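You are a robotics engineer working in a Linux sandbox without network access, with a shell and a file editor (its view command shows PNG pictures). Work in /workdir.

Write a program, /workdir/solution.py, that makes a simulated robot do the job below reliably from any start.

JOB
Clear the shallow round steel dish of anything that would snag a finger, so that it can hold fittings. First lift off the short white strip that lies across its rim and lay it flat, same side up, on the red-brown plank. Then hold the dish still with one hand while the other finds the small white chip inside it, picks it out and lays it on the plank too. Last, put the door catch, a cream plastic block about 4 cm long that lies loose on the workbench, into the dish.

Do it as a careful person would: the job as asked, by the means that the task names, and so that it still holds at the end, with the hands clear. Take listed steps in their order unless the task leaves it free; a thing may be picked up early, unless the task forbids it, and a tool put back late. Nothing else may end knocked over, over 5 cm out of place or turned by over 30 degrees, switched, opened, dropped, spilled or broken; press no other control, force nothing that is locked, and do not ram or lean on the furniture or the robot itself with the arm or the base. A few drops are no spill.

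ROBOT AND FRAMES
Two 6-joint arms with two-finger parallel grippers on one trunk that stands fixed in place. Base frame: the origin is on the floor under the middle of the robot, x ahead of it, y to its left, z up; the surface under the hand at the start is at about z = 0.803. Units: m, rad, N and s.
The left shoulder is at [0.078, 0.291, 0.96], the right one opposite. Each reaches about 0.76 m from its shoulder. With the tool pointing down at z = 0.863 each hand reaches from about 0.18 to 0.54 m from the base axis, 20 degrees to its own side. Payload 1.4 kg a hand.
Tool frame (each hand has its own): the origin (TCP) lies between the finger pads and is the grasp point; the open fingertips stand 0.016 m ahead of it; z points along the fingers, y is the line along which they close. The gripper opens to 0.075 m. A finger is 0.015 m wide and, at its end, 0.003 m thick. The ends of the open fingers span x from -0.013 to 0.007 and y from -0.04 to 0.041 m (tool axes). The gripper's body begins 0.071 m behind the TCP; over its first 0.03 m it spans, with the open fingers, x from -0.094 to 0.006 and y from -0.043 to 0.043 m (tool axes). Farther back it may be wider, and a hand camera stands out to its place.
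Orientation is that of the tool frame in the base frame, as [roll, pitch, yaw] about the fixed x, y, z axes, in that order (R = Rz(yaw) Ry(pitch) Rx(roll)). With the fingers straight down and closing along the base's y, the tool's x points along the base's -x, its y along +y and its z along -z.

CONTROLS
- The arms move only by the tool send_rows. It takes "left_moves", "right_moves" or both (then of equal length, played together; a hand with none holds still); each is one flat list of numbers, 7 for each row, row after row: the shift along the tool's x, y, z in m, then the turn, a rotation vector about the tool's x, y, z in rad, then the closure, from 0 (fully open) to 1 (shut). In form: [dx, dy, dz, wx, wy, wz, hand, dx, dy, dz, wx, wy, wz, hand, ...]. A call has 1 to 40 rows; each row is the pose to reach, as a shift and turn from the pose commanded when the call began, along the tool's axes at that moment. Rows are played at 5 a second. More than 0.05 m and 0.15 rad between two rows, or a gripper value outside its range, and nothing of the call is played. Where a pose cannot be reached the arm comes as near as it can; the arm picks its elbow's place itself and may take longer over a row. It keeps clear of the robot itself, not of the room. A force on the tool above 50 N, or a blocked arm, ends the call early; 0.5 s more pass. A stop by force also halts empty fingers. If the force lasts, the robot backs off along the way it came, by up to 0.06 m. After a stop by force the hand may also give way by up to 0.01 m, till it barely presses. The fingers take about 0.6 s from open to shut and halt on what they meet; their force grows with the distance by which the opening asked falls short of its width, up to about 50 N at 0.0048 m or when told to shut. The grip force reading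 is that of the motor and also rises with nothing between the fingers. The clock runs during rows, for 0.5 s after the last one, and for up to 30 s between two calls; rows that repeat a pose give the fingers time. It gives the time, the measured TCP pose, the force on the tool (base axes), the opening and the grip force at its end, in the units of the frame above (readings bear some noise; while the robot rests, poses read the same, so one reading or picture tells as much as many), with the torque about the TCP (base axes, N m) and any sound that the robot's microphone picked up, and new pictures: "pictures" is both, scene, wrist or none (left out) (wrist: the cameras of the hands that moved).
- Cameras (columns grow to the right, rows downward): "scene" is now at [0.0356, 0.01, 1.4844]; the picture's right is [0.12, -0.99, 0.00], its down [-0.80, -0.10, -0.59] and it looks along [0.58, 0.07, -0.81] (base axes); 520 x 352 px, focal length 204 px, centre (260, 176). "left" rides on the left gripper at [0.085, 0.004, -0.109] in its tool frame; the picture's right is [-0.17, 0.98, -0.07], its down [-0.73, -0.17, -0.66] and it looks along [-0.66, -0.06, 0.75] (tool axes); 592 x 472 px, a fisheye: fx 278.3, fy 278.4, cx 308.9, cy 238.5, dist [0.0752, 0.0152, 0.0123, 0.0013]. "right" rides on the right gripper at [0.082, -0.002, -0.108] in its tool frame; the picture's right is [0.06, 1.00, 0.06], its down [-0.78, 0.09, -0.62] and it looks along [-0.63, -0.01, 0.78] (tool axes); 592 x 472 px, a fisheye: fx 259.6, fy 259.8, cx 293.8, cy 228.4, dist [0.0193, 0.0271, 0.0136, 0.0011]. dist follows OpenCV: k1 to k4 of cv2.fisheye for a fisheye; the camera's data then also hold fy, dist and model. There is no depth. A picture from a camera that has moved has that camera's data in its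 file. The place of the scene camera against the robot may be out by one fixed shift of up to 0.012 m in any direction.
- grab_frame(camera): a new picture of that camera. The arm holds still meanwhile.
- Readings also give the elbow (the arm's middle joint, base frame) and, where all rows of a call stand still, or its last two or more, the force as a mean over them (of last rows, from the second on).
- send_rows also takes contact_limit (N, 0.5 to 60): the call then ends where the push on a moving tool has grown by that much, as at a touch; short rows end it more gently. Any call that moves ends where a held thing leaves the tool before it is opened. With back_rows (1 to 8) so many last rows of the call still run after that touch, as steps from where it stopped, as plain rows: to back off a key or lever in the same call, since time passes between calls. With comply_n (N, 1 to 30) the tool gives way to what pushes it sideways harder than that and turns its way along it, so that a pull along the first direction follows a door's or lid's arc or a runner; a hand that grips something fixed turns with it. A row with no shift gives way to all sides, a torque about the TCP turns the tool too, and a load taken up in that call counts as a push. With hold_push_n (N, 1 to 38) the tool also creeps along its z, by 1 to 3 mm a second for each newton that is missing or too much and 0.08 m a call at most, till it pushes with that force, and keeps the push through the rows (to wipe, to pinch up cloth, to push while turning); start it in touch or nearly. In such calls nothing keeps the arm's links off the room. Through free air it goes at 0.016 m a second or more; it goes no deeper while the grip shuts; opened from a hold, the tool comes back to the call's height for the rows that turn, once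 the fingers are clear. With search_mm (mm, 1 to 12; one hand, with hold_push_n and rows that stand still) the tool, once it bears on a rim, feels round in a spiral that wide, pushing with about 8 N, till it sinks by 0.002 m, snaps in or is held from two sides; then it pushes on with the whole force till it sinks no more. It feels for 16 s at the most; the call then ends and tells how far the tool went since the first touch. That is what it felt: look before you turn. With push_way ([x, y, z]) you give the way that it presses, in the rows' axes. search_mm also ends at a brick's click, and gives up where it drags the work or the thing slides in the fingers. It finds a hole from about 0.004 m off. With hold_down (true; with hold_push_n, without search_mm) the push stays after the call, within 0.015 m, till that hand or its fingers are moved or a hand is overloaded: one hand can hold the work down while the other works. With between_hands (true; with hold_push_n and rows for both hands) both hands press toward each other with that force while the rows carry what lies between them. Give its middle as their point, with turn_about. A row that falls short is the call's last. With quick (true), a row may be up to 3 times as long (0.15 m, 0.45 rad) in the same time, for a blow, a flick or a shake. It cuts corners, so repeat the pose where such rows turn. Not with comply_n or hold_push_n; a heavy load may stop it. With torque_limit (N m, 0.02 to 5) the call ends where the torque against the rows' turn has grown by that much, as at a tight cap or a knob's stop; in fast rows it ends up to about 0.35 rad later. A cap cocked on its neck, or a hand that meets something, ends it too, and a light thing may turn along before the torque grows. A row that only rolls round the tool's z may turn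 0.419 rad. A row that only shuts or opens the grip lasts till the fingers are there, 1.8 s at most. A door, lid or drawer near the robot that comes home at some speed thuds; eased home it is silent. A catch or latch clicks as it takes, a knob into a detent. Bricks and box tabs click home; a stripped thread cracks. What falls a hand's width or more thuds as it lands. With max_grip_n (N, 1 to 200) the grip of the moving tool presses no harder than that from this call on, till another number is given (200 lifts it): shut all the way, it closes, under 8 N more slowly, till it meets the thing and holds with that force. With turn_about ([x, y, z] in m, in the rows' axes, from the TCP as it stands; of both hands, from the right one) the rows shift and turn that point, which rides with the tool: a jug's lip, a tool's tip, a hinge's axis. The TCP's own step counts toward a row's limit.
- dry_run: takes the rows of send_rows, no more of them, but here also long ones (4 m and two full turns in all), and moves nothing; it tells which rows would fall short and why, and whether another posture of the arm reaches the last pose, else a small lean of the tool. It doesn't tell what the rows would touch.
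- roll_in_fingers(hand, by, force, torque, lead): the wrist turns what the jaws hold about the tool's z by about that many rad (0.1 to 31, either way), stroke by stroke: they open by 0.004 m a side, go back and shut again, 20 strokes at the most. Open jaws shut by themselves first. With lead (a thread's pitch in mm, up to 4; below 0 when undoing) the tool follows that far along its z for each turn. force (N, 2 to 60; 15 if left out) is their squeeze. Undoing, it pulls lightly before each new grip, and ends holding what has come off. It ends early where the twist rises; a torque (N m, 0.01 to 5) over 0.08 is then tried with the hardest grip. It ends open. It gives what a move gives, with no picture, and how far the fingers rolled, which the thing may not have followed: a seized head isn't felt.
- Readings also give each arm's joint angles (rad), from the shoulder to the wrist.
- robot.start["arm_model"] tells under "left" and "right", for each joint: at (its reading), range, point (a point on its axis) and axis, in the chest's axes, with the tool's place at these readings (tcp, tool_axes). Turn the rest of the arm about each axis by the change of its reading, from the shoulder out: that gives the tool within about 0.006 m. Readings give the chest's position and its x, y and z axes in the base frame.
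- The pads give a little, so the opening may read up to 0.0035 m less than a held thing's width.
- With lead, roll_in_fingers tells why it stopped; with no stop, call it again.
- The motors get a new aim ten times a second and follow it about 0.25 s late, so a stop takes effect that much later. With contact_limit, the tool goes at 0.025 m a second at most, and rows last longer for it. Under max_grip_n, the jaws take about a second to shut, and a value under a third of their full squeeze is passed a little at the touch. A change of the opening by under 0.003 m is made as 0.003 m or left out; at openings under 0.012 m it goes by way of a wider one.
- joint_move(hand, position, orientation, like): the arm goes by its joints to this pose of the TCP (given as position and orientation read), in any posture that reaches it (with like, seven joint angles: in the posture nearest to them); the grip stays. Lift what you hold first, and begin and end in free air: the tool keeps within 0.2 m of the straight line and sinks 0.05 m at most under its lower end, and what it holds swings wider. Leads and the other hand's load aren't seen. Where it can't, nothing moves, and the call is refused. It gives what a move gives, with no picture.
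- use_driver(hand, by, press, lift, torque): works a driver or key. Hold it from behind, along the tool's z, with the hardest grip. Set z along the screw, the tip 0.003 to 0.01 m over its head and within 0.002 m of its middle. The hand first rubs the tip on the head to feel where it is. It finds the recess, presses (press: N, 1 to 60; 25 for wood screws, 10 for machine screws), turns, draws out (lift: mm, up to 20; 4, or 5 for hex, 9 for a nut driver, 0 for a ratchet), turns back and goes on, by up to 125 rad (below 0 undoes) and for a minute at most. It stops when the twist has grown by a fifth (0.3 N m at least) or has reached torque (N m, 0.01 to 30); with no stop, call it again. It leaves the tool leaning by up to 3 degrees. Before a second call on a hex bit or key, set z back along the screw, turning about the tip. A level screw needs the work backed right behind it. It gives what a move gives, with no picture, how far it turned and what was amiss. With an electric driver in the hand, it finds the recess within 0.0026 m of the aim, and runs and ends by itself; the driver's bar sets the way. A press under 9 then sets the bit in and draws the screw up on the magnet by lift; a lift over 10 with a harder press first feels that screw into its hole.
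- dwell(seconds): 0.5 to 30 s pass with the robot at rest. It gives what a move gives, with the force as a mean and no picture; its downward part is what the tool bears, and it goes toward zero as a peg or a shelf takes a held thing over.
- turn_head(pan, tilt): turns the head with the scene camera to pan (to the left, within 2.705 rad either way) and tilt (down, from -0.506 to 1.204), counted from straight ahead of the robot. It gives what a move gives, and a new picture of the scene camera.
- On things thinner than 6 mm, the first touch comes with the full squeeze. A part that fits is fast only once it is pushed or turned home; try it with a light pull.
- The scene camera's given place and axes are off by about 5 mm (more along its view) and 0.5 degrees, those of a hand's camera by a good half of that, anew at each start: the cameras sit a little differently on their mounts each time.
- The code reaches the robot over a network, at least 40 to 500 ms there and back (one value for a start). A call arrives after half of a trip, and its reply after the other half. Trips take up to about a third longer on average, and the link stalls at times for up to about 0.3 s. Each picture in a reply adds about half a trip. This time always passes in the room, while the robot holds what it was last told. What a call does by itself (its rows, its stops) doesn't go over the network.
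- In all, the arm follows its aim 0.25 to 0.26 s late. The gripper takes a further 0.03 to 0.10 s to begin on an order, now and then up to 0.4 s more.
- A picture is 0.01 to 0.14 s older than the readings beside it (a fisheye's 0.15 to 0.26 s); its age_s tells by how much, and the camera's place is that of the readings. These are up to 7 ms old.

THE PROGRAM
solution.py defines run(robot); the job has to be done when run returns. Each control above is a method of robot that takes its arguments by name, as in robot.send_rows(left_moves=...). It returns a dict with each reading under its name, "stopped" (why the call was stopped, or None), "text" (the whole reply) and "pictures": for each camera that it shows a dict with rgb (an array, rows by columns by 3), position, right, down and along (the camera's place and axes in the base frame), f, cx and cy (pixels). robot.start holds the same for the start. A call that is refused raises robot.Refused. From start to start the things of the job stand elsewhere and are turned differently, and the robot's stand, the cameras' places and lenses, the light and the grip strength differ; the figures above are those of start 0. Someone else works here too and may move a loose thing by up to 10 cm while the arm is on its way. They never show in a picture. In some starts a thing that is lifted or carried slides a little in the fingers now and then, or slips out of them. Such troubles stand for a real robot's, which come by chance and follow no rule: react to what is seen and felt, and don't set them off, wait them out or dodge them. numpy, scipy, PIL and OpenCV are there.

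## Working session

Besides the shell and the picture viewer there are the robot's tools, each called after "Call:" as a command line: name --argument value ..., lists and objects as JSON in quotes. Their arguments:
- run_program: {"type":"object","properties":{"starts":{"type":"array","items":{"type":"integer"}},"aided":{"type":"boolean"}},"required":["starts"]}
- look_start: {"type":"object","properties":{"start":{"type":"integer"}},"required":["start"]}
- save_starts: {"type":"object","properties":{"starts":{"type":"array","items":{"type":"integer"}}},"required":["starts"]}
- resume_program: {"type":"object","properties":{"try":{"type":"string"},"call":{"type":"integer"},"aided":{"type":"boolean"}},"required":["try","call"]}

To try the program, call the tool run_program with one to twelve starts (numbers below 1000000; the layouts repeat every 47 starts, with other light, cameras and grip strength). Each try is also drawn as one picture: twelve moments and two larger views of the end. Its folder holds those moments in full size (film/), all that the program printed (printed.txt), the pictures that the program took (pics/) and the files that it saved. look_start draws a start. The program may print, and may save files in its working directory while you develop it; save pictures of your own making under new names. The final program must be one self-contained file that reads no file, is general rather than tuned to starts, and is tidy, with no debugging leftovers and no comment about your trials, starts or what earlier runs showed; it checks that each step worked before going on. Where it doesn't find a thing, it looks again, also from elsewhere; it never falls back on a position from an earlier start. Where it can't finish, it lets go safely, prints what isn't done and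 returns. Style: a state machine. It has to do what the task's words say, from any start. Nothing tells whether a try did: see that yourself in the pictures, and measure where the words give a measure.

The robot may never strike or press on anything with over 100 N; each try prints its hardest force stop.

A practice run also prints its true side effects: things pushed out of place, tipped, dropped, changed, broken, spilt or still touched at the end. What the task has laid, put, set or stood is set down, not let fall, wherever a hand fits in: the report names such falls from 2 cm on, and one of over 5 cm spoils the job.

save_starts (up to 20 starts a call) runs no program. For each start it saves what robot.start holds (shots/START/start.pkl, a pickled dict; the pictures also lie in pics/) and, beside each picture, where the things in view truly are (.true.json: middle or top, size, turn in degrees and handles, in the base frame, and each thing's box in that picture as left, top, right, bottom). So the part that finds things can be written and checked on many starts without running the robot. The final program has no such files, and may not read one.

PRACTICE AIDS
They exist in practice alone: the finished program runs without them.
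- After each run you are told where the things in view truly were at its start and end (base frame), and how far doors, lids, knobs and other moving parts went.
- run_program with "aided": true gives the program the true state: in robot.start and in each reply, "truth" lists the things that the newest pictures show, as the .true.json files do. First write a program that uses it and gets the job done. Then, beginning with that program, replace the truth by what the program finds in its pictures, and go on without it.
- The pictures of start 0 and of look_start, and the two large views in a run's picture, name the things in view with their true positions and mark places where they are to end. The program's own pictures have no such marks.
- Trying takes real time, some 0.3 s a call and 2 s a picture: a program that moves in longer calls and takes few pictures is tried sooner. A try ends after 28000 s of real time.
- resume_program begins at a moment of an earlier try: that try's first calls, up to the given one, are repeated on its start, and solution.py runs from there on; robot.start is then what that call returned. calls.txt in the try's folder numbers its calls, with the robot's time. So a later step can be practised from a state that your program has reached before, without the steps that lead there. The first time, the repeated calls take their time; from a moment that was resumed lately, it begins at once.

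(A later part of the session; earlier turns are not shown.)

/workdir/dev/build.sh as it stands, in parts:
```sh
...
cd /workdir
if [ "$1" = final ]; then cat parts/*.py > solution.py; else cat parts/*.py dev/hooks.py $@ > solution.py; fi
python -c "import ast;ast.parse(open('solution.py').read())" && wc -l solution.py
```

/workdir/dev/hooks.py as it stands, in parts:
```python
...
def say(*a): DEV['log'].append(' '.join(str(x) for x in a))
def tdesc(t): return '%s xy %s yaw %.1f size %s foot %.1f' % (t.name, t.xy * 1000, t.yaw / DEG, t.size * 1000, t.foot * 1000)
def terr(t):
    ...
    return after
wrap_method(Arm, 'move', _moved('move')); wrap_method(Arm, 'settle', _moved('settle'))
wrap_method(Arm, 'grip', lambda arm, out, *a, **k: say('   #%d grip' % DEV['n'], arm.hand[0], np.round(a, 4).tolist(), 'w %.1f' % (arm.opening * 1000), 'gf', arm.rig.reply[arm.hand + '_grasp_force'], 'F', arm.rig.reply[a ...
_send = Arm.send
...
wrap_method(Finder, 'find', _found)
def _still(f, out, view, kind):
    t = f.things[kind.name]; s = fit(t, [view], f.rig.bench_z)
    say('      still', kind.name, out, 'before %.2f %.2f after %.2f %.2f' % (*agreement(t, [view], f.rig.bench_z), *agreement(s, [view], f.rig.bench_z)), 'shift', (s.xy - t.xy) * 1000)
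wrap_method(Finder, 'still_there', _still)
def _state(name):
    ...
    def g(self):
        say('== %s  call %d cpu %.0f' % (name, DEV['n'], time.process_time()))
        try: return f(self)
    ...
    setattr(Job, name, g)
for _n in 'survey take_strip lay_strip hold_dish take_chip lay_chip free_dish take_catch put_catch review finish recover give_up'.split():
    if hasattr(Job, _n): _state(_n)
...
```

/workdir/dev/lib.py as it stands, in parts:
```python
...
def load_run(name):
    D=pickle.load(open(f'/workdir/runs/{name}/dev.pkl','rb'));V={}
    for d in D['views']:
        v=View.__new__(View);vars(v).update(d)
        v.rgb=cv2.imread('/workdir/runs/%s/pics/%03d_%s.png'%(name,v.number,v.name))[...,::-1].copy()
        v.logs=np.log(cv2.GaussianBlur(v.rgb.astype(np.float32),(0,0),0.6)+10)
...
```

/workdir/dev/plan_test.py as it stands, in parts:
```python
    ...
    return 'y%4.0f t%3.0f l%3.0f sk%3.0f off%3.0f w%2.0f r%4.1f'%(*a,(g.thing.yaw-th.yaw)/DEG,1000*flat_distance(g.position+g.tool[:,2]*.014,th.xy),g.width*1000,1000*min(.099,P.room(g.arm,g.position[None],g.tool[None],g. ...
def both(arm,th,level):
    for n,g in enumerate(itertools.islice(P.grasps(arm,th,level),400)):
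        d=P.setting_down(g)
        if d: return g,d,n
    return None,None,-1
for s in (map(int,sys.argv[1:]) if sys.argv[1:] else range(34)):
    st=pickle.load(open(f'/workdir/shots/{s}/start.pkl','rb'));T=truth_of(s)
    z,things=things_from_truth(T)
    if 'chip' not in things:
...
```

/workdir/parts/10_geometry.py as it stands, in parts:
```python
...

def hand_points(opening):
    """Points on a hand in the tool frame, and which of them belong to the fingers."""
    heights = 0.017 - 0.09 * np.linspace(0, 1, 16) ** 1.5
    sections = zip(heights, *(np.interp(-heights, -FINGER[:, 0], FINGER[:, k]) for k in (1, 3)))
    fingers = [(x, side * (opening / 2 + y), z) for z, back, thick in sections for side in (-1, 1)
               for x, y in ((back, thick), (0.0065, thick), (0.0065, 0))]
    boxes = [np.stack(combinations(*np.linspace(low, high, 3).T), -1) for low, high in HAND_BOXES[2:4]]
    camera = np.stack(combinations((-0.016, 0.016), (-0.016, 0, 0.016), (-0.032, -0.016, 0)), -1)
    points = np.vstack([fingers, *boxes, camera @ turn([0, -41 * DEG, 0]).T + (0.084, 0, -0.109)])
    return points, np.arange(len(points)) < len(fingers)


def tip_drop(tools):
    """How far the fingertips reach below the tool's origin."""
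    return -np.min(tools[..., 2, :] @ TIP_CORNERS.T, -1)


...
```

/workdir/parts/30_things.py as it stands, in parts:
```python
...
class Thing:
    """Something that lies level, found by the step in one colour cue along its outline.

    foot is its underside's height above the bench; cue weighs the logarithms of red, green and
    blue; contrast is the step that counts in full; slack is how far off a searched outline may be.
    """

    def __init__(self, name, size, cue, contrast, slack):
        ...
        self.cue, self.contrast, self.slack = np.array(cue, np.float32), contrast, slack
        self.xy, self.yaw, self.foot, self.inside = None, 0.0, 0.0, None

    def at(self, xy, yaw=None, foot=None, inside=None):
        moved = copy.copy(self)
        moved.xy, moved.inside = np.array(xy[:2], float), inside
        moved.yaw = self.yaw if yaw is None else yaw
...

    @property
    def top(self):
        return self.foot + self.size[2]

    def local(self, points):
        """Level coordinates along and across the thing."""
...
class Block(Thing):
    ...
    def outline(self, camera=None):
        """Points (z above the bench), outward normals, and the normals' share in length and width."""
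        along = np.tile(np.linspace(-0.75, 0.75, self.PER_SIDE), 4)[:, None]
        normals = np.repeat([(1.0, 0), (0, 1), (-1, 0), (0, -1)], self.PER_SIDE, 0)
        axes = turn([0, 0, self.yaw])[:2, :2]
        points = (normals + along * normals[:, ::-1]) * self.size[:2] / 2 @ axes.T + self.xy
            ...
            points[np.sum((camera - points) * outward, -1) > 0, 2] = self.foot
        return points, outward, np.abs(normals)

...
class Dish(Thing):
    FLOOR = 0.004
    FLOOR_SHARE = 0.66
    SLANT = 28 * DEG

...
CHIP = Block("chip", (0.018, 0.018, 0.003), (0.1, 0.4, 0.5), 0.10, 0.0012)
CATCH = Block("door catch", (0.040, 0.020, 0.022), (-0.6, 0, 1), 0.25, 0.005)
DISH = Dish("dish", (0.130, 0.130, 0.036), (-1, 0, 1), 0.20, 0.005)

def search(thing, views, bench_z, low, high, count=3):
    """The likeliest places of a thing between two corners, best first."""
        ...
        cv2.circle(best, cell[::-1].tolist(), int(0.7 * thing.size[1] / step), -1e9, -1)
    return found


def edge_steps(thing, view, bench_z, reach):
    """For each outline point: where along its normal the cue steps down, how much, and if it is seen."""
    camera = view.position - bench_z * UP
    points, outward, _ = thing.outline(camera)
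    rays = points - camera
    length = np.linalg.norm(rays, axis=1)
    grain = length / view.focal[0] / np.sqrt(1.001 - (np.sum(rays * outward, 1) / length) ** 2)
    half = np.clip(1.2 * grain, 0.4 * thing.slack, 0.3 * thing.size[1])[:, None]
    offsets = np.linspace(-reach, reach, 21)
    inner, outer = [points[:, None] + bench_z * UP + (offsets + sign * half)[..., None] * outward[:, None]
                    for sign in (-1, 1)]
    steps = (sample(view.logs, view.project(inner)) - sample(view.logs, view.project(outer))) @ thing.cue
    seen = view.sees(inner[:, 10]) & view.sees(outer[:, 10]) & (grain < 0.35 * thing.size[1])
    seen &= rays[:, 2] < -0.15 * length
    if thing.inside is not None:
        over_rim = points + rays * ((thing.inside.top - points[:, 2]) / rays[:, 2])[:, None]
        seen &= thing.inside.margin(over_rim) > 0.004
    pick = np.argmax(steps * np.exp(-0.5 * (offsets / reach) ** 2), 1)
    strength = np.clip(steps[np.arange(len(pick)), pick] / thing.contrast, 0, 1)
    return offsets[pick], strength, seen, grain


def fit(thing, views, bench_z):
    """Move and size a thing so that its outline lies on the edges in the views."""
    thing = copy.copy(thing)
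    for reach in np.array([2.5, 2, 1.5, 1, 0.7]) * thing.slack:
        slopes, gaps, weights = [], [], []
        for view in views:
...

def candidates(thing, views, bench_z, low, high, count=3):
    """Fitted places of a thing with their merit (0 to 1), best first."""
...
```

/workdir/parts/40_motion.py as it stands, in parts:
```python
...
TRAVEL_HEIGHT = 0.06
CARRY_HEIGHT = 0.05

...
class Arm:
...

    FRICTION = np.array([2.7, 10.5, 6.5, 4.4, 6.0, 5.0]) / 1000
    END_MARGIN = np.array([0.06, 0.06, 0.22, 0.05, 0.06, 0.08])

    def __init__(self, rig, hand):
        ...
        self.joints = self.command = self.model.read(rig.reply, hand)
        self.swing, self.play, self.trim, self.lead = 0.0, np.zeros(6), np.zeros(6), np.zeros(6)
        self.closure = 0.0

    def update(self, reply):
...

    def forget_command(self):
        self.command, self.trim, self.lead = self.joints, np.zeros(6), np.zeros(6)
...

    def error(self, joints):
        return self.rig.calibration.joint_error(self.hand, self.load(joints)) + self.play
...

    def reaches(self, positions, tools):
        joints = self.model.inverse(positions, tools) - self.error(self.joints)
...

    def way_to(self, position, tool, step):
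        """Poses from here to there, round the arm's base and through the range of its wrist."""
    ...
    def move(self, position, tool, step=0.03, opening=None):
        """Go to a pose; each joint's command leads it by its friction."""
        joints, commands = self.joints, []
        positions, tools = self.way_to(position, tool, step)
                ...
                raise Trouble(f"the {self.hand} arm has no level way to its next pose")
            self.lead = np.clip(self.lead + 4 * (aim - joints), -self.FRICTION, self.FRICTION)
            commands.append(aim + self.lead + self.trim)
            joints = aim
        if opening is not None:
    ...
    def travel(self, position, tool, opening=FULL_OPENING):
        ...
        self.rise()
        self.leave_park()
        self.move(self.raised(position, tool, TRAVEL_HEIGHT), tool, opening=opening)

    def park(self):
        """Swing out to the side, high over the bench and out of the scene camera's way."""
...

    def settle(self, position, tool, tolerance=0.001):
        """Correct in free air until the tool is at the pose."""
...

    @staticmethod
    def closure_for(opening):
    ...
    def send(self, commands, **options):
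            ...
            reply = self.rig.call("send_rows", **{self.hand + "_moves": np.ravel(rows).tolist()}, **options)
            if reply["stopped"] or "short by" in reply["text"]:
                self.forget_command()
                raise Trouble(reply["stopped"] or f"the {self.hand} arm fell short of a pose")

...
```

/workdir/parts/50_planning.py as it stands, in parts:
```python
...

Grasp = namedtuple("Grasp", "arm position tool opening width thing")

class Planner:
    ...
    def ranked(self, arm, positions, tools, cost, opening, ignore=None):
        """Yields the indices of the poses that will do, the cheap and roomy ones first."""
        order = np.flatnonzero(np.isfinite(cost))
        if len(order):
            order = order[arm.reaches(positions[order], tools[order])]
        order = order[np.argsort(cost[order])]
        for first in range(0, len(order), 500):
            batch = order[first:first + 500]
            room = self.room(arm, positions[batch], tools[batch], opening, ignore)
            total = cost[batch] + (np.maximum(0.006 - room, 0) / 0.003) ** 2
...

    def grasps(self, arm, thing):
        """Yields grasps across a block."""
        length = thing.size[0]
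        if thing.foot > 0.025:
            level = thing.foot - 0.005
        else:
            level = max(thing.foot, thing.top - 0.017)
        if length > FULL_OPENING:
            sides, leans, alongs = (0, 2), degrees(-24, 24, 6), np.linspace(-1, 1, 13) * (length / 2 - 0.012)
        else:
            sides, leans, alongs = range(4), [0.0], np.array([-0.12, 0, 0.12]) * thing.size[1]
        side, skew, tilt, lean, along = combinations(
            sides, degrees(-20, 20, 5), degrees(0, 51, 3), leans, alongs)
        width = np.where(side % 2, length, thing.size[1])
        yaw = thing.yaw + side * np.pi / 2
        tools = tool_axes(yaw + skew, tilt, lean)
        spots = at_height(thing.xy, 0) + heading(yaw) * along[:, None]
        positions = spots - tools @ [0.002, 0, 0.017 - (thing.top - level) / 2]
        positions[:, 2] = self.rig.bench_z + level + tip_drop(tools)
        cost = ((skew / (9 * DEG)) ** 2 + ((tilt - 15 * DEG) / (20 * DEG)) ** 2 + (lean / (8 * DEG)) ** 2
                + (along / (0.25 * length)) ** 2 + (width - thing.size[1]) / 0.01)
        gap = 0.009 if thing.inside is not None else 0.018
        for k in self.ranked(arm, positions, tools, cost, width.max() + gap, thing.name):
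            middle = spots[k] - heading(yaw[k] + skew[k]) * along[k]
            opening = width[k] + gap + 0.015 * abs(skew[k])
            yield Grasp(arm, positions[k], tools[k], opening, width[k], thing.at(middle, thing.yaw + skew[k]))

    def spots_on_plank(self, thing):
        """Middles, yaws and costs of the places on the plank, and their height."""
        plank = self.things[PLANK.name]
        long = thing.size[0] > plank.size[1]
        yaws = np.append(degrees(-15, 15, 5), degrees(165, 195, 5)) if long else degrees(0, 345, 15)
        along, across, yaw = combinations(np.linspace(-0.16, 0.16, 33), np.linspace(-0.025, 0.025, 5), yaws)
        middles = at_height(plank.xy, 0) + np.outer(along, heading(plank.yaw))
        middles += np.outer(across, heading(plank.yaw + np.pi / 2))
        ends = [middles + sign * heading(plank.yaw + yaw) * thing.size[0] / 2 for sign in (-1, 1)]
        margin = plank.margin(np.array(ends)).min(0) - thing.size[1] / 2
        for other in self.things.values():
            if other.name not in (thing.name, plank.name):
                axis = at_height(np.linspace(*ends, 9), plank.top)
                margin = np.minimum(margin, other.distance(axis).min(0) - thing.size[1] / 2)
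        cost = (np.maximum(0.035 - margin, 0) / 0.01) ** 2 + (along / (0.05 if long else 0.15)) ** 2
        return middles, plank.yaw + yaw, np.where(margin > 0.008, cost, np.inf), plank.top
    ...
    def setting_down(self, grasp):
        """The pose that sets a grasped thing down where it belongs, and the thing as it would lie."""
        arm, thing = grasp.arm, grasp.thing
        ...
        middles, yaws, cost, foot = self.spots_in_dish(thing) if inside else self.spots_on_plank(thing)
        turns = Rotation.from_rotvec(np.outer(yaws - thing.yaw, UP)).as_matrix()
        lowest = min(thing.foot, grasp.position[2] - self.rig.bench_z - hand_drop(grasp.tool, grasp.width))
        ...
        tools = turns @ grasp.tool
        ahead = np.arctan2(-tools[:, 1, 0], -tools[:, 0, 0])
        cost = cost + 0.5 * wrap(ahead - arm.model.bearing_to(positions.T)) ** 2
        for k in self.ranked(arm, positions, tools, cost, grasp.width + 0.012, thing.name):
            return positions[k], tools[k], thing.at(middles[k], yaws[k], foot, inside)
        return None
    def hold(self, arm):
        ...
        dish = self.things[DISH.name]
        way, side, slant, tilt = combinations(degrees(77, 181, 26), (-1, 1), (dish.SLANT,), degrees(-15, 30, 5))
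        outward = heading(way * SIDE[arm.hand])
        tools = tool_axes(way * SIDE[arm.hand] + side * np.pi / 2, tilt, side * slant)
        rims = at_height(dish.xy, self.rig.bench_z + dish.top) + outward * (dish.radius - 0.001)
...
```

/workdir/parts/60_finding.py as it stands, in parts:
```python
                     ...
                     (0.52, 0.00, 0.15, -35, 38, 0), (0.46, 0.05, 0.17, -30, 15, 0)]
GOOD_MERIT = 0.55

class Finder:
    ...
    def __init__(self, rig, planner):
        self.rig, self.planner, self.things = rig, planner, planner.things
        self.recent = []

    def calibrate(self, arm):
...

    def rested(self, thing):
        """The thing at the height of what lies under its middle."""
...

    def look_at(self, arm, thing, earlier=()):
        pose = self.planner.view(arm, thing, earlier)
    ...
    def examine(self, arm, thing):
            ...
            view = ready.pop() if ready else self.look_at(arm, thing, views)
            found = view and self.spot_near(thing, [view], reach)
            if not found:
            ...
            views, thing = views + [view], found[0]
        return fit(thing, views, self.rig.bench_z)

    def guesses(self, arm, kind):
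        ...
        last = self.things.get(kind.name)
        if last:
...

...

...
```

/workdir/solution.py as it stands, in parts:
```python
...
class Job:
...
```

```bash
cd /workdir/dev && ls ../runs/008_start1/pics/*.png | wc -l; ls ../runs/008_start1/pics/*.png | head -8; grep -c " pic " ../runs/008_start1/dev.txt; head -12 ../runs/008_start1/calls.txt | cut -c1-100
python - <<'EOF'
s=open('lib.py').read()
s=s.replace("""    for d in D['views']:
""","""    files=sorted(glob.glob(f'/workdir/runs/{name}/pics/*.png'),key=lambda f:int(os.path.basename(f).split('_')[0]))[-len(D['views']):]
    for d,f in zip(D['views'],files):
        assert d['name'] in f
""").replace("'/workdir/runs/%s/pics/%03d_%s.png'%(name,v.number,v.name)","f")
open('lib.py','w').write(s)
EOF
python t16.py
```

```text
39
../runs/008_start1/pics/000_left.png
../runs/008_start1/pics/000_right.png
../runs/008_start1/pics/000_scene.png
../runs/008_start1/pics/007_scene.png
../runs/008_start1/pics/008_scene.png
../runs/008_start1/pics/012_left.png
../runs/008_start1/pics/014_left.png
../runs/008_start1/pics/017_left.png
35
1 3.4 s send_rows
2 7.5 s send_rows
3 10.5 s send_rows
4 14.7 s send_rows
5 15.8 s turn_head
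6 15.9 s grab_frame
7 20.1 s send_rows
8 22.9 s send_rows
9 22.9 s grab_frame
10 26.6 s send_rows
11 26.6 s grab_frame
12 32.9 s send_rows
```

View /workdir/view/a1.png

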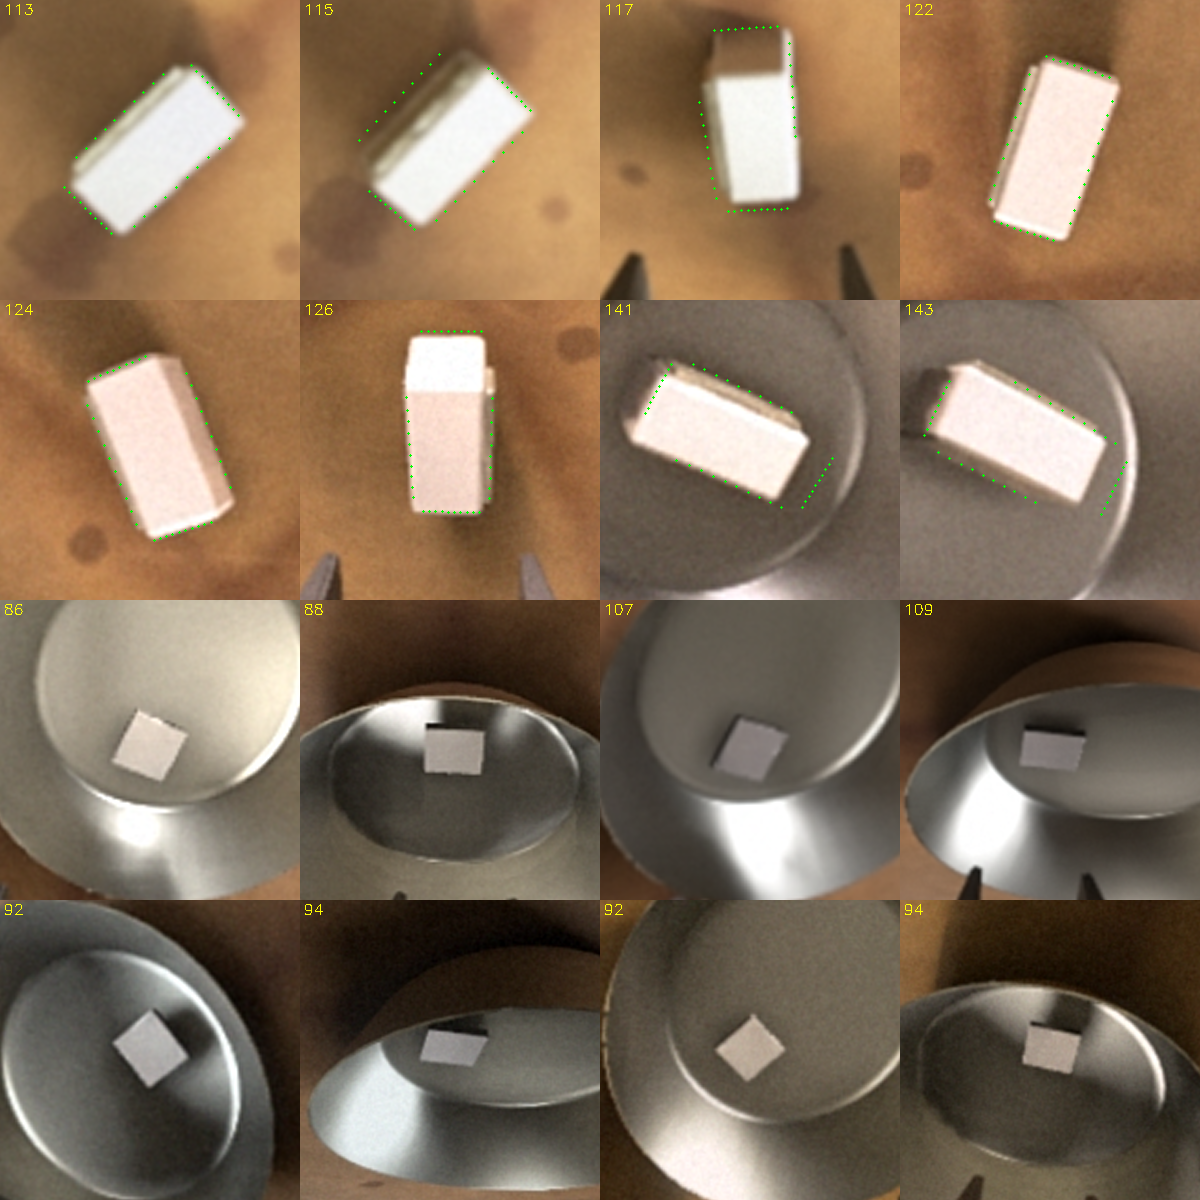

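```bash
cd /workdir && python - <<'EOF'
def sub(s,a,b):
    assert a in s,a
    return s.replace(a,b)
def between(s,a,b,new):
    i=s.index(a);j=s.index(b,i);return s[:i]+new+s[j:]

p='parts/10_geometry.py';s=open(p).read()
s=between(s,"def hand_points","def tip_drop",'''def hand_points(opening):
    """Points on a hand in the tool frame, for one opening or many, and which belong to the fingers."""
    heights = 0.017 - 0.09 * np.linspace(0, 1, 16) ** 1.5
    sections = zip(heights, *(np.interp(-heights, -FINGER[:, 0], FINGER[:, k]) for k in (1, 3)))
    finger = np.array([(x, y, z) for z, back, thick in sections
                       for x, y in ((back, thick), (0.0065, thick), (0.0065, 0))])
    boxes = [np.stack(combinations(*np.linspace(low, high, 3).T), -1) for low, high in HAND_BOXES[2:4]]
    camera = np.stack(combinations((-0.016, 0.016), (-0.016, 0, 0.016), (-0.032, -0.016, 0)), -1)
    camera = camera @ turn([0, -41 * DEG, 0]).T + (0.084, 0, -0.109)
    points = np.vstack([finger, finger * [1, -1, 1], *boxes, camera])
    spread = np.zeros_like(points)
    spread[:2 * len(finger), 1] = np.repeat([0.5, -0.5], len(finger))
    return points + np.multiply.outer(opening, spread), spread[:, 1] != 0


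''')
open(p,'w').write(s)

p='parts/30_things.py';s=open(p).read()
s=sub(s,'''    """Something that lies level, found by the step in one colour cue along its outline.

    foot is its underside's height above the bench; cue weighs the logarithms of red, green and
    blue; contrast is the step that counts in full; slack is how far off a searched outline may be.
''','''    """Something on the bench, found by the step in one colour cue along its outline.

    foot is the height of its underside's middle above the bench, and slope the rise along its
    length; cue weighs the logarithms of red, green and blue; contrast is the step that counts
    in full; slack is how far off a searched outline may be.
''')
s=sub(s,"self.xy, self.yaw, self.foot, self.inside = None, 0.0, 0.0, None","self.xy, self.yaw, self.foot, self.slope, self.inside = None, 0.0, 0.0, 0.0, None")
s=sub(s,"foot=None, inside=None):","foot=None, inside=None, slope=0.0):")
s=sub(s,"moved.xy, moved.inside = np.array(xy[:2], float), inside","moved.xy, moved.inside, moved.slope = np.array(xy[:2], float), inside, slope")
s=sub(s,'''    def local(self, points):''','''    @property
    def is_long(self):
        return self.size[0] > 4 * self.size[1]

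    def local(self, points):''')
s=sub(s,'''        return points, outward, np.abs(normals)''','''        points[:, 2] += self.slope * self.local(points)[:, 0]
        return points, outward, np.abs(normals)''')
s=sub(s,'''"""Points (z above the bench), outward normals, and the normals' share in length and width."""''','''"""Points (z above the bench), outward normals, and the normals' share in length and width.

        They lie round the top; with a camera, at the foot of the sides that face it.
        """''')
s=sub(s,"FLOOR_SHARE = 0.66","FLOOR_SHARE = 0.69");s=sub(s,"SLANT = 28","SLANT = 30")
s=sub(s,'''def search(thing''','''class Bench(dict):
    """The things by name, as they were last seen."""

    def ground(self, points):
        """The height of the dish, the plank or the bare bench under points."""
        dish, plank = self[DISH.name], self[PLANK.name]
        wall = (1 - dish.FLOOR_SHARE) * dish.radius
        on_dish = np.interp(dish.margin(points), (0, 0.004, wall), (dish.top, dish.top, dish.FLOOR), left=0)
        return np.where(plank.margin(points) > 0, plank.top, on_dish)

    def rested(self, thing):
        """The thing as it rests on what lies under it."""
        if thing.name in (DISH.name, PLANK.name):
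            return thing
        if thing.is_long:
            reach = np.linspace(0.002, thing.size[0] / 2, 40)
            ahead, behind = (self.ground(thing.xy + np.outer(way * reach, heading(thing.yaw)[:2])) for way in (1, -1))
            slopes = (ahead[:, None] - behind) / (reach[:, None] + reach)
            feet = behind + slopes * reach
            return thing.at(thing.xy, foot=feet.max(), slope=slopes.flat[feet.argmax()])
        dish = self[DISH.name]
        if dish.margin(thing.xy) > 0.01:
            return thing.at(thing.xy, foot=dish.FLOOR, inside=dish)
        plank = self[PLANK.name]
        return thing.at(thing.xy, foot=plank.top if plank.margin(thing.xy) > 0 else 0.0)


def search(thing''')
s=between(s,"def edge_steps","def fit(",'''def edge_steps(thing, view, bench_z, reach):
    """For each outline point: where along its normal the cue steps down, how much, and if it is seen.

    A side that faces the camera may be lit or dark, so its upper and its lower edge are both tried.
    """
    camera = view.position - bench_z * UP
    offsets, edges = np.linspace(-reach, reach, 21), []
    for points, outward, _ in (thing.outline(), thing.outline(camera)):
        rays = points - camera
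        length = length_of(rays)
        grain = length / view.focal[0] / np.sqrt(1.001 - (np.sum(rays * outward, 1) / length) ** 2)
        half = np.clip(1.2 * grain, 0.4 * thing.slack, 0.3 * thing.size[1])[:, None]
        inner, outer = [points[:, None] + bench_z * UP + (offsets + sign * half)[..., None] * outward[:, None]
                        for sign in (-1, 1)]
        steps = (sample(view.logs, view.project(inner)) - sample(view.logs, view.project(outer))) @ thing.cue
        seen = view.sees(inner[:, 10]) & view.sees(outer[:, 10]) & (grain < 0.35 * thing.size[1])
        seen &= rays[:, 2] < -0.15 * length
        if thing.inside is not None:
            over_rim = points + rays * ((thing.inside.top - points[:, 2]) / rays[:, 2])[:, None]
            seen &= thing.inside.margin(over_rim) > 0.004
        pick = np.argmax(steps * np.exp(-0.5 * (offsets / reach) ** 2), 1)
        edges.append(np.array([offsets[pick], steps[np.arange(len(pick)), pick], seen, grain]))
    offset, step, seen, grain = np.where(edges[0][1] > edges[1][1], *edges)
    return offset, np.clip(step / thing.contrast, 0, 1), seen > 0, grain


''')
s=sub(s,'CATCH = Block("door catch", (0.040, 0.020, 0.022)','CATCH = Block("door catch", (0.040, 0.019, 0.022)')
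open(p,'w').write(s)

p='parts/40_motion.py';s=open(p).read()
s=sub(s,"CARRY_HEIGHT = 0.05","CARRY_HEIGHT = 0.052")
s=sub(s,"    FRICTION = np.array([2.7, 10.5, 6.5, 4.4, 6.0, 5.0]) / 1000\n","""    # How far each joint trails its command (rad), and how much that grows with its load (rad / N m).
    FRICTION = np.array([3.2, 4.5, 5.7, 4.0, 4.6, 4.5]) / 1000
    FRICTION_BY_LOAD = np.array([0, 0.8, 0, 0, 0, 0]) / 1000
""")
s=sub(s,"""        self.swing, self.play, self.trim, self.lead = 0.0, np.zeros(6), np.zeros(6), np.zeros(6)
        self.closure = 0.0
""","""        self.swing, self.play, self.closure = 0.0, np.zeros(6), 0.0
""")
s=between(s,"    def forget_command","    @property","")
s=sub(s,"    def error(self","""    def friction(self, joints):
        return self.FRICTION + self.FRICTION_BY_LOAD * np.abs(self.load(joints))

    def error(self""")
s=sub(s,"joints, commands = self.joints, []","joints, lead, commands = self.joints, self.command - self.joints, []")
s=sub(s,"""            self.lead = np.clip(self.lead + 4 * (aim - joints), -self.FRICTION, self.FRICTION)
            commands.append(aim + self.lead + self.trim)
""","""            friction = self.friction(aim)
            lead = np.clip(lead + 4 * (aim - joints), -friction, friction)
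            commands.append(aim + lead)
""")
s=between(s,"    def settle(self","    @staticmethod",'''    def nudge(self, shift, turning=(0, 0, 0)):
        """Shift and turn the command a little, slowly."""
        position, tool = self.model.pose(self.command)
        command = self.model.inverse((position + shift)[None], (turn(turning) @ tool)[None])[0]
        self.send([*np.linspace(self.command, command, int(length_of(shift) / 0.003) + 2)[1:], *[command] * 3])

    def settle(self, position, tool, tolerance=0.0013):
        """Creep to a pose close by, through free air."""
        for _ in range(8):
            here, axes = self.pose()
            gap, turning = position - here, turn_vector(tool @ axes.T)
            if length_of(gap[:2]) < tolerance and abs(gap[2]) < 2 * tolerance and length_of(turning) < 10 * tolerance:
                return
            self.nudge(0.9 * gap, 0.9 * turning)
        if length_of(position - self.pose()[0]) > 0.008:
            raise Trouble(f"the {self.hand} hand does not get to its pose")

    def touch_down(self, position, tool):
        """Sink onto what lies at a pose, until the command is well beyond what friction holds back."""
        for _ in range(10):
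            here, axes, points, joint_axes = self.chain()
            held_back = np.abs(np.cross(joint_axes, here - points)[:, 2]) @ self.friction(self.joints)
            lag = self.model.pose(self.joints)[0][2] - self.model.pose(self.command)[0][2]
            if lag > held_back + 0.004:
                return
            gap = position - here
            in_air = gap[2] < -0.003
            self.nudge(at_height(0.7 * in_air * gap, min(gap[2], -0.005)), 0.5 * turn_vector(tool @ axes.T))
        raise Trouble(f"the {self.hand} hand finds nothing under it")

''')
s=sub(s,'''            if reply["stopped"] or "short by" in reply["text"]:
                self.forget_command()
''','''            if reply["stopped"] or "short by" in reply["text"]:
                self.command = self.joints
''')
s=between(s,"    def park(self","    def nudge",'''    def is_parked(self):
        return SIDE[self.hand] * self.model.bearing_to(self.pose()[0]) > 60 * DEG

    def park(self):
        """Swing out to the side, high over the bench and out of the scene camera's way."""
        if not self.is_parked():
            self.travel(*self.gate())
            self.move(np.array([0.17, 0.5 * SIDE[self.hand], 1.0]), tool_axes(55 * DEG * SIDE[self.hand], 10 * DEG))

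    def gate(self):
        """The pose, high and straight ahead of the shoulder, between the parking place and the work."""
        return np.array([0.33, 0.29 * SIDE[self.hand], 0.99]), tool_axes(0.0, 15 * DEG)

''')
s=sub(s,"        self.leave_park()\n","        if self.is_parked():\n            self.move(*self.gate())\n")
open(p,'w').write(s)

p='parts/50_planning.py';s=open(p).read()
s=sub(s,'"arm position tool opening width thing"','"arm position tool opening width on_ground thing"')
s=sub(s,"order = np.flatnonzero(np.isfinite(cost))","opening, order = np.broadcast_to(opening, cost.shape), np.flatnonzero(np.isfinite(cost))")
s=sub(s,'''        if len(order):
            order = order[arm.reaches(positions[order], tools[order])]
        order = order[np.argsort(cost[order])]
''','''        order = order[np.argsort(cost[order])]
''')
s=sub(s,"        opening, order = np.broadcast_to","        cost = cost + arm.strain(positions, tools)\n        opening, order = np.broadcast_to")
s=sub(s,"tools[batch], opening, ignore)","tools[batch], opening[batch], ignore)")
s=between(s,"    def grasps(self","    def spots_on_plank",'''    def grasps(self, arm, thing):
        """Yields grasps across a block."""
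        length = thing.size[0]
        if thing.is_long:
            choices = (0, 2), degrees(-24, 24, 6), np.linspace(-1, 1, 13) * (length / 2 - 0.012), [0.02]
        else:
            choices = range(4), [0.0], np.linspace(-0.3, 0.3, 5) * thing.size[1], (0.006, 0.009, 0.012, 0.016)
        side, lean, along, gap, skew, tilt = combinations(*choices, degrees(-20, 20, 5), degrees(0, 51, 3))
        width = np.where(side % 2, length, thing.size[1])
        opening = width + gap + 0.012 * np.abs(skew)
        yaw = thing.yaw + side * np.pi / 2
        tools = tool_axes(yaw + skew, tilt, lean)
        spots = at_height(thing.xy, 0) + heading(yaw) * along[:, None]
        top = thing.top + thing.slope * thing.local(spots)[:, 0]
        if thing.is_long:
            ground, depth = self.things.ground(spots), 0.012
        else:
            ground, depth = np.full(len(spots), thing.foot), 0.017
        level = np.maximum(top - depth, ground)
        pads = np.column_stack(np.broadcast_arrays(0.002, 0, 0.017 - (top - level) / 2))
        positions = spots - np.einsum("nij,nj->ni", tools, pads)
        positions[:, 2] = self.rig.bench_z + level + tip_drop(tools)
        cost = ((skew / (9 * DEG)) ** 2 + ((tilt - 15 * DEG) / (20 * DEG)) ** 2 + (lean / (8 * DEG)) ** 2
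                + (along / (0.25 * length)) ** 2 + (np.maximum(0.016 - gap, 0) / 0.005) ** 2
                + (width - thing.size[1]) / 0.01)
        cost[(level == ground) & (np.abs(lean) > 0.01)] = np.inf
        for k in self.ranked(arm, positions, tools, cost, opening, thing.name):
            middle = spots[k] - heading(yaw[k] + skew[k]) * along[k]
            yield Grasp(arm, positions[k], tools[k], opening[k], width[k], level[k] == ground[k],
                        thing.at(middle, thing.yaw + skew[k], slope=thing.slope))

    def carrying(self, grasp, middles, yaws, height):
        """Poses that bring the grasped thing level to places, it and the hand down to that height."""
        thing = grasp.thing
        turns = (Rotation.from_rotvec(np.multiply.outer(yaws, UP)).as_matrix()
                 @ turn([0, np.arctan(thing.slope), 0]) @ turn([0, 0, -thing.yaw]))
        offsets = turns @ (grasp.position - at_height(thing.xy, self.rig.bench_z + thing.foot))
        tools = turns @ grasp.tool
        offsets[..., 2] = np.maximum(offsets[..., 2], hand_drop(tools, grasp.width))
        return at_height(middles, self.rig.bench_z + height) + offsets, tools

''')
s=sub(s,"        long = thing.size[0] > plank.size[1]\n","")
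s=sub(s,"if long else degrees","if thing.is_long else degrees");s=sub(s,"(0.05 if long else 0.15)","(0.05 if thing.is_long else 0.15)")
s=between(s,"        turns = Rotation.from_rotvec(np.outer(yaws - thing.yaw","        ahead = np.arctan2","        positions, tools = self.carrying(grasp, middles, yaws, foot)\n")
s=sub(s,"        cost = cost + 0.5 * wrap(ahead - arm.model.bearing_to(positions.T)) ** 2\n","""        cost = (cost + 0.3 * wrap(ahead - arm.model.bearing_to(positions.T)) ** 2
                + 0.3 * wrap(yaws - thing.yaw) ** 2 + 4 * length_of(middles[:, :2] - thing.xy))
""")
s=sub(s,"""way, side, slant, tilt = combinations(degrees(77, 181, 26), (-1, 1), (dish.SLANT,), degrees(-15, 30, 5))""","way, side, tilt = combinations(degrees(77, 181, 26), (-1, 1), degrees(-15, 30, 5))")
s=sub(s,"side * slant","side * dish.SLANT")
open(p,'w').write(s)

p='parts/40_motion.py';s=open(p).read()
s=between(s,"    def reaches(self","    def way_to",'''    def strain(self, positions, tools):
        """A cost for poses that grows as the elbow straightens, and is endless out of reach."""
        joints = self.model.inverse(positions, tools) - self.error(self.joints)
        within = np.all((joints > self.low) & (joints < self.high), -1)
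        return np.where(within, (np.maximum(self.low[2] + 0.35 - joints[:, 2], 0) / 0.25) ** 2, np.inf)

''')
open(p,'w').write(s)

p='parts/60_finding.py';s=open(p).read()
s=sub(s,"GOOD_MERIT = 0.55","GOOD_MERIT, FAIR_MERIT = 0.55, 0.28")
s=between(s,"    def rested(self","    def look_at",'''    def without_others(self, view, thing):
        """The view with the other white things blanked out."""
        view = copy.copy(view)
        view.free = view.free.copy()
        for name in self.confirmed - {thing.name, DISH.name, PLANK.name}:
            view.hide(self.things[name].body() + self.rig.bench_z * UP, 1)
        return view

    def spot(self, thing, view, low, high, count, least_merit):
        """The places between two corners where the view shows the thing, best first."""
        views, rated = [self.without_others(view, thing)], []
        for merit, found in candidates(thing, views, self.rig.bench_z, low, high, count):
            for _ in range(2):
                rested = self.things.rested(found)
                if abs(rested.foot - found.foot) > 0.001 or abs(rested.slope - found.slope) > 0.01:
                    ray = at_height(found.xy, self.rig.bench_z + found.top) - view.position
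                    rested.xy = found.xy + ray[:2] / ray[2] * (rested.foot - found.foot)
                    merit, found = rate(rested, views, self.rig.bench_z)
            rated.append((merit, found))
        return [found for merit, found in sorted(rated, key=lambda entry: -entry[0]) if merit > least_merit]

''')
s=sub(s,"        self.recent = []\n","        self.recent, self.confirmed = [], set()\n")
s=sub(s,"found = view and self.spot_near(thing, [view], reach)","found = view and self.spot(thing, view, thing.xy - reach, thing.xy + reach, 2, GOOD_MERIT)")
s=sub(s,"        return fit(thing, views, self.rig.bench_z)\n","        return fit(thing, [self.without_others(view, thing) for view in views], self.rig.bench_z)\n")
s=between(s,"    def guesses(self","    def find(self",'''    def guesses(self, arm, kind):
        """Yields places to examine: where the thing was, what shows around there, then all the bench."""
        last = self.things.get(kind.name)
        if last:
            yield self.things.rested(last)
            for view in self.recent[-1:]:
                yield from self.spot(kind, view, last.xy - 0.14, last.xy + 0.14, 3, FAIR_MERIT)
        arm.park()
        yield from self.from_above(kind)
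        for y, x in itertools.product(SIDE[arm.hand] * np.array([0.3, 0.15, 0.0, -0.1]), (0.4, 0.55)):
            middle = np.array([x, y])
            view = self.look_at(arm, PLANK.at(middle))
            if view:
                yield from self.spot(kind, view, middle - 0.14, middle + 0.14, 3, GOOD_MERIT)

    def from_above(self, kind, view=None):
        """The places where the scene camera seems to show a thing."""
        view = view or self.rig.picture("scene", calibrate=False)
        return self.spot(kind, view, BENCH_LOW, BENCH_HIGH, 5, FAIR_MERIT)

''')
s=sub(s,"                self.things[kind.name] = found\n","                self.things[kind.name] = self.things.rested(found)\n                self.confirmed.add(kind.name)\n")
s=sub(s,"                return found\n        raise","                return self.things[kind.name]\n        raise")
s=s[:s.index("    def still_there")]+'''    def shift_of(self, kind, view):
        """How far from its known place the view shows a thing; None if it shows that place without it."""
        thing, views = self.things[kind.name], [self.without_others(view, kind)]
        if agreement(thing, views, self.rig.bench_z)[1] < 0.3:
            return np.zeros(3)
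        seen = fit(thing, views, self.rig.bench_z)
        if agreement(seen, views, self.rig.bench_z)[0] < FAIR_MERIT or flat_distance(seen.xy, thing.xy) > 0.01:
            return None
        return at_height(seen.xy - thing.xy, 0)


'''
open(p,'w').write(s)

p='parts/30_things.py';s=open(p).read()
s=s[:s.index("def candidates")]+'''def rate(guess, views, bench_z):
    """The merit (0 to 1) of a guess once it is fitted, and the fitted thing."""
    fitted = fit(guess, views, bench_z)
    quality, seen = agreement(fitted, views, bench_z)
    return quality * min(1.0, seen / 0.7), fitted


def candidates(thing, views, bench_z, low, high, count):
    return [rate(guess, views, bench_z) for guess in search(thing, views, bench_z, low, high, count)]


'''
open(p,'w').write(s)

p='dev/hooks.py';s=open(p).read()
s=sub(s,"def _still(f, out, view, kind):","def _still(f, out, kind, view):")
s=sub(s,"kind.name, out, 'before","kind.name, out is not None, 'before")
s=sub(s,"'still_there'","'shift_of'")
s=sub(s,"wrap_method(Arm, 'settle', _moved('settle'))","wrap_method(Arm, 'settle', _moved('settle')); wrap_method(Arm, 'touch_down', _moved('touch'))")
s=sub(s,"'survey take_strip lay_strip hold_dish take_chip lay_chip free_dish take_catch put_catch review finish recover give_up'","'calibrate survey hold_dish free_dish locate take carry set_down review recover give_up'")
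s=sub(s,"'== %s  call %d cpu %.0f' % (name,","'== %s %s call %d cpu %.0f' % (name, self.step and self.step.kind.name,")
s=sub(s,"foot %.1f' % (t.name, t.xy * 1000, t.yaw / DEG, t.size * 1000, t.foot * 1000)","foot %.1f slope %.2f' % (t.name, t.xy * 1000, t.yaw / DEG, t.size * 1000, t.foot * 1000, t.slope)")
open(p,'w').write(s)
EOF
cat > parts/70_job.py <<'EOF'
# --------------------------------------------------------------------- job

Step = namedtuple("Step", "kind hand support wording")
STEPS = (Step(STRIP, "right", PLANK, "lay the strip on the plank"),
         Step(CHIP, "right", PLANK, "lay the chip on the plank while the dish is held"),
         Step(CATCH, "left", DISH, "put the door catch into the dish"))
GRIP_FORCE = 25
WALL_OPENING = 0.03
MOST_VISITS = 10


class Job:
    """The state machine.  Each state is a method that returns the next one or raises Trouble."""

    def __init__(self, robot):
        self.rig, self.things = Rig(robot), Bench()
        self.planner = Planner(self.rig, self.things)
        self.finder = Finder(self.rig, self.planner)
        self.steadying = self.rig.arms["left"]
        self.scene = self.step = self.grasp = self.goal = None
        self.holding_dish, self.to_do = False, list(STEPS)

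    @property
    def arm(self):
        return self.rig.arms[self.step.hand]

    def run(self):
        state, visits = self.calibrate, Counter()
        while state:
            visits[state, self.step] += 1
            if visits[state, self.step] > MOST_VISITS:
                state = self.give_up
            try:
                state = state()
            except (Trouble, self.rig.robot.Refused) as trouble:
                print(f"{state.__name__}: {trouble}")
                state = self.recover

    # The states

    def calibrate(self):
        for arm in self.rig.arms.values():
            arm.rise(0.15)
            arm.park()
        self.rig.call("turn_head", pan=0.0, tilt=1.0)
        scene = self.rig.picture("scene")
        for arm in self.rig.arms.values():
            self.rig.other(arm).park()
            self.finder.calibrate(arm)
        self.scene = scene
        return self.survey

    def survey(self):
        for kind in (PLANK, DISH):
            for guess in self.finder.from_above(kind, self.scene):
                self.things.setdefault(kind.name, guess)
            self.finder.find(self.rig.arms["right"], kind)
        dish = self.things[DISH.name]
        self.things[STRIP.name], self.things[CHIP.name] = STRIP.at(dish.xy), CHIP.at(dish.xy)
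        return self.choose_step

    def choose_step(self):
        self.step = self.to_do[0] if self.to_do else None
        needs_hold = self.step is not None and self.step.kind is CHIP
        if needs_hold != self.holding_dish:
            return self.hold_dish if needs_hold else self.free_dish
        return self.locate if self.step else self.review

    def hold_dish(self):
        arm = self.steadying
        self.arm.travel(*self.arm.gate())
        self.finder.find(arm, DISH)
        pose = self.planner.hold(arm)
        if pose is None:
            raise Trouble("the dish's rim is out of reach")
        position, tool = pose
        approach = 0.022 * tool[:, 2]
        arm.travel(position - approach, tool, WALL_OPENING)
        position = position + self.last_look(arm, DISH)
        arm.move(position - approach, tool, 0.015)
        arm.settle(position - approach, tool, 0.002)
        self.holding_dish = True
        arm.settle(position, tool)
        arm.ease_shut(0.0015)
        if not self.dish_is_pinched():
            raise Trouble("the dish's wall is not in the fingers")
        return self.locate

    def free_dish(self):
        self.holding_dish = False
        self.steadying.grip(WALL_OPENING)
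        position, tool = self.steadying.pose()
        self.steadying.move(position - 0.025 * tool[:, 2], tool, 0.01)
        self.steadying.rise()
        self.finder.recent.clear()
        return self.choose_step

    def locate(self):
        """Find the step's thing.  The step is done when it is seen lying where it belongs."""
        if not self.holding_dish:
            self.rig.other(self.arm).park()
        last = self.things.get(self.step.kind.name)
        over_plank = last is not None and self.things[PLANK.name].margin(last.xy) > 0
        self.finder.find(self.arm, PLANK if over_plank else DISH)
        if self.lies_in_place(self.finder.find(self.arm, self.step.kind)):
            self.to_do.remove(self.step)
            return self.choose_step
        return self.take

    def take(self):
        arm, thing = self.arm, self.things[self.step.kind.name]
        grasp = self.planner.grasp(arm, thing)
        if grasp is None:
            raise Trouble(f"there is no way to grasp the {thing.name}")
        arm.travel(grasp.position, grasp.tool, grasp.opening)
        position, tool = grasp.position + self.last_look(arm, thing), grasp.tool
        if self.holding_dish and not self.dish_is_pinched():
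            raise Trouble("the dish is no longer held")
        above = arm.raised(position, tool, thing.top + 0.01)
        arm.move(above, tool, 0.015)
        arm.settle(above, tool)
        (arm.touch_down if grasp.on_ground else arm.settle)(position, tool)
        arm.grip(0.0, GRIP_FORCE)
        self.grasp = grasp._replace(position=at_height(grasp.position, arm.pose()[0][2]))
        self.check_grip()
        return self.carry

    def carry(self):
        """Lift the thing and bring it over its place; look whether that place is still there."""
        arm, grasp = self.arm, self.grasp
        carried = self.carried_thing()
        lifted = self.planner.carrying(grasp, carried.xy, carried.yaw, CARRY_HEIGHT)
        arm.move(*lifted, 0.01)
        arm.settle(*lifted, 0.003)
        self.check_grip()
        self.goal = self.planner.setting_down(grasp)
        if self.goal is None:
            raise Trouble(f"there is no place for the {carried.name} within reach")
        arm.move(*self.planner.carrying(grasp, self.goal.xy, self.goal.yaw, CARRY_HEIGHT), 0.02)
        self.check_grip()
        if self.finder.shift_of(self.step.support, self.rig.picture(arm.hand)) is not None:
            return self.set_down
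        for moved in self.finder.from_above(self.step.support)[:1]:
            self.things[moved.name] = moved
        return self.carry

    def set_down(self):
        arm, goal = self.arm, self.goal
        position, tool = self.planner.carrying(self.grasp, goal.xy, goal.yaw, goal.foot)
        arm.move(position + 0.01 * UP, tool, 0.01)
        arm.touch_down(position, tool)
        self.grasp, self.things[goal.name] = None, goal
        arm.grip(arm.opening + 0.012)
        arm.rise(step=0.01)
        return self.locate

    def review(self):
        """With the hands out of the way, see that all still lies where it was put."""
        for arm in self.rig.arms.values():
            arm.park()
        view = self.rig.picture("scene", calibrate=False)
        self.to_do = [step for step in STEPS
                      if any(self.finder.shift_of(kind, view) is None for kind in (step.kind, step.support))]
        if self.to_do:
            self.finder.recent.clear()
            return self.choose_step
        print("Done: the strip and the chip lie on the plank, the door catch in the dish.")
        return None

    def recover(self):
        """After a trouble: go on with what is still in the fingers, else draw the hands up and look anew."""
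        self.finder.recent.clear()
        if self.grasp and self.has_grip():
            return self.carry
        if self.grasp:
            self.things[self.grasp.thing.name] = self.carried_thing()
            self.finder.confirmed.discard(self.grasp.thing.name)
            opening, self.grasp = self.grasp.opening, None
            if self.arm.opening > 0.002:
                self.arm.grip(max(opening, self.arm.opening + 0.006))
        for arm in self.rig.arms.values():
            if arm is not self.steadying or not self.holding_dish:
                arm.rise()
        if self.holding_dish and not self.dish_is_pinched():
            return self.free_dish
        if self.scene is None:
            return self.calibrate
        return self.choose_step if CHIP.name in self.things else self.survey

    def give_up(self):
        """Put down what is held, clear the hands and say what is left."""
        actions = [self.put_down_here] * bool(self.grasp) + [self.free_dish] * self.holding_dish
        for action in actions + [arm.park for arm in self.rig.arms.values()]:
            try:
                action()
            except (Trouble, self.rig.robot.Refused) as trouble:
                print(f"give_up: {trouble}")
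        print("Not done:", "; ".join(step.wording for step in self.to_do) or "the last look at the work")

    # What the states are made of

    def last_look(self, arm, kind):
        """Look from just above a thing.  Returns how far off it lies along the fingers' closing line."""
        self.finder.recent.clear()
        shift = self.finder.shift_of(kind, self.rig.picture(arm.hand))
        if shift is None:
            raise Trouble(f"the {kind.name} is no longer where it was")
        closing = arm.pose()[1][:, 1]
        return closing * (shift @ closing)

    def dish_is_pinched(self):
        return self.steadying.opening > 0.0018 and self.rig.reply[self.steadying.hand + "_grasp_force"] > 2

    def has_grip(self):
        return -0.006 < self.arm.opening - self.grasp.width < 0.008 and self.arm.closure == 1

    def check_grip(self):
        if not self.has_grip():
            raise Trouble(f"the {self.grasp.thing.name} is not in the fingers")

    def carried_thing(self):
        """The grasped thing, as far as the hand has taken it."""
        thing, (position, tool) = self.grasp.thing, self.arm.pose()
        turned = tool @ self.grasp.tool.T
        middle = position + turned @ (at_height(thing.xy, self.rig.bench_z + thing.foot) - self.grasp.position)
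        return thing.at(middle, angle_about(UP, heading(0.0), turned @ heading(thing.yaw)))

    def put_down_here(self):
        self.goal = self.things.rested(self.carried_thing())
        self.set_down()

    def lies_in_place(self, thing):
        if thing.name == CHIP.name and self.things[STRIP.name].margin(thing.outline()[0]).max() > -0.002:
            return False
        return self.things[self.step.support.name].margin(thing.body()).min() > 0.004


def run(robot):
    Job(robot).run()
EOF
python - <<'EOF'
p='/workdir/parts/50_planning.py';s=open(p).read()
s=s.replace("return positions[k], tools[k], thing.at(middles[k], yaws[k], foot, inside)","return thing.at(middles[k], yaws[k], foot, inside)")
s=s.replace('"""The pose that sets a grasped thing down where it belongs, and the thing as it would lie."""','"""The grasped thing as it will lie when it is set down where it belongs."""')
open(p,'w').write(s)
p='/workdir/dev/plan_test.py';s=open(p).read()
a=s.index("def both");b=s.index("for s in")
s=s[:a]+"def both(arm,th,level):\n    g=P.grasp(arm,th)\n    return (g,(0,0,P.setting_down(g)),(g.opening-g.width)*1000) if g else (None,None,-1)\n"+s[b:]
s=s.replace("z,things=things_from_truth(T)","z,things=things_from_truth(T);things=Bench(things)")
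open(p,'w').write(s)
EOF
dev/build.sh; cd dev; timeout 200 python -u plan_test.py 0 1 7 13 14 17 20 22 25 31
```

```text
1654 solution.py
 0 [0.49 0.12] S y  96 t 36 l -6 sk  0 off 23 w21 r17.6 n20 |H [ 13.  -0. -30.] V 29 |C y   6 t 33 l -0 sk  0 off  1 w18 r 2.5 n12 |K y  94 t 15 l  0 sk  0 off  3 w21 r48.3 n16 0.5s
 1 [ 0.49 -0.01] S y  94 t 21 l  0 sk  0 off  3 w20 r29.7 n20 |H [ 13.  -0. -30.] V 15 |C y  94 t 24 l  0 sk  0 off  1 w19 r 8.3 n16 |K y  -5 t 15 l  0 sk  0 off  3 w19 r83.5 n16 0.4s
 7 [0.62 0.06] S y  83 t 51 l-12 sk-10 off 21 w19 r 5.3 n22 |H [ 13.  15. -30.] V 32 |C y   3 t 45 l  0 sk  0 off  3 w18 r 1.4 n8 |K y  23 t 30 l  0 sk  0 off  4 w20 r58.0 n16 0.4s
13 [0.56 0.08] S y  91 t 51 l -6 sk -5 off 22 w21 r 9.0 n21 |H [ 13.  -0. -30.] V 32 |C y   6 t 39 l  0 sk  0 off  1 w19 r 1.8 n12 |K y  42 t 15 l  0 sk  0 off  3 w19 r85.5 n16 0.4s
14 [0.63 0.06] S y  80 t 51 l-12 sk-15 off 34 w20 r 4.3 n23 |H [ 13.  15. -30.] V 32 |C y   5 t 48 l  0 sk  0 off  3 w17 r 0.2 n9 |K y  25 t 30 l  0 sk  0 off  4 w19 r56.0 n16 0.4s
17 [0.58 0.08] S y  82 t 45 l -6 sk -5 off 21 w20 r14.2 n21 |H [ 13.   5. -30.] V 32 |C y  -3 t 42 l  0 sk  0 off  3 w18 r 2.1 n8 |K y -67 t 18 l  0 sk  0 off  4 w21 r83.9 n16 0.4s
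20 [0.63 0.04] S y  83 t 51 l-12 sk-10 off 36 w21 r 5.6 n22 |H [ 39.  -0. -30.] V 29 |C y   3 t 45 l  0 sk  0 off  0 w18 r 0.0 n12 |K y-113 t 33 l  0 sk  0 off  5 w21 r50.8 n16 0.4s
22 [0.64 0.02] S y  74 t 51 l -6 sk-10 off 21 w19 r 7.0 n22 |H [ 39.  -0. -30.] V 29 |C y   4 t 42 l  0 sk 10 off  3 w17 r 0.5 n11 |K y  73 t 36 l  0 sk  0 off  5 w20 r41.5 n16 0.5s
25 [0.57 0.04] S y  91 t 48 l -6 sk -5 off  9 w20 r14.3 n21 |H [ 13.   5. -30.] V 29 |C y   6 t 36 l  0 sk  0 off  1 w19 r 2.2 n8 |K y  29 t 21 l  0 sk  0 off  4 w20 r76.5 n16 0.4s
31 [0.56 0.04] S y  85 t 36 l -6 sk  0 off 22 w20 r17.1 n20 |H [ 13.  -0. -30.] V 29 |C y  80 t 36 l  0 sk -5 off  4 w19 r 3.6 n17 |K y  50 t 21 l  0 sk  0 off  4 w19 r74.5 n16 0.4s
```

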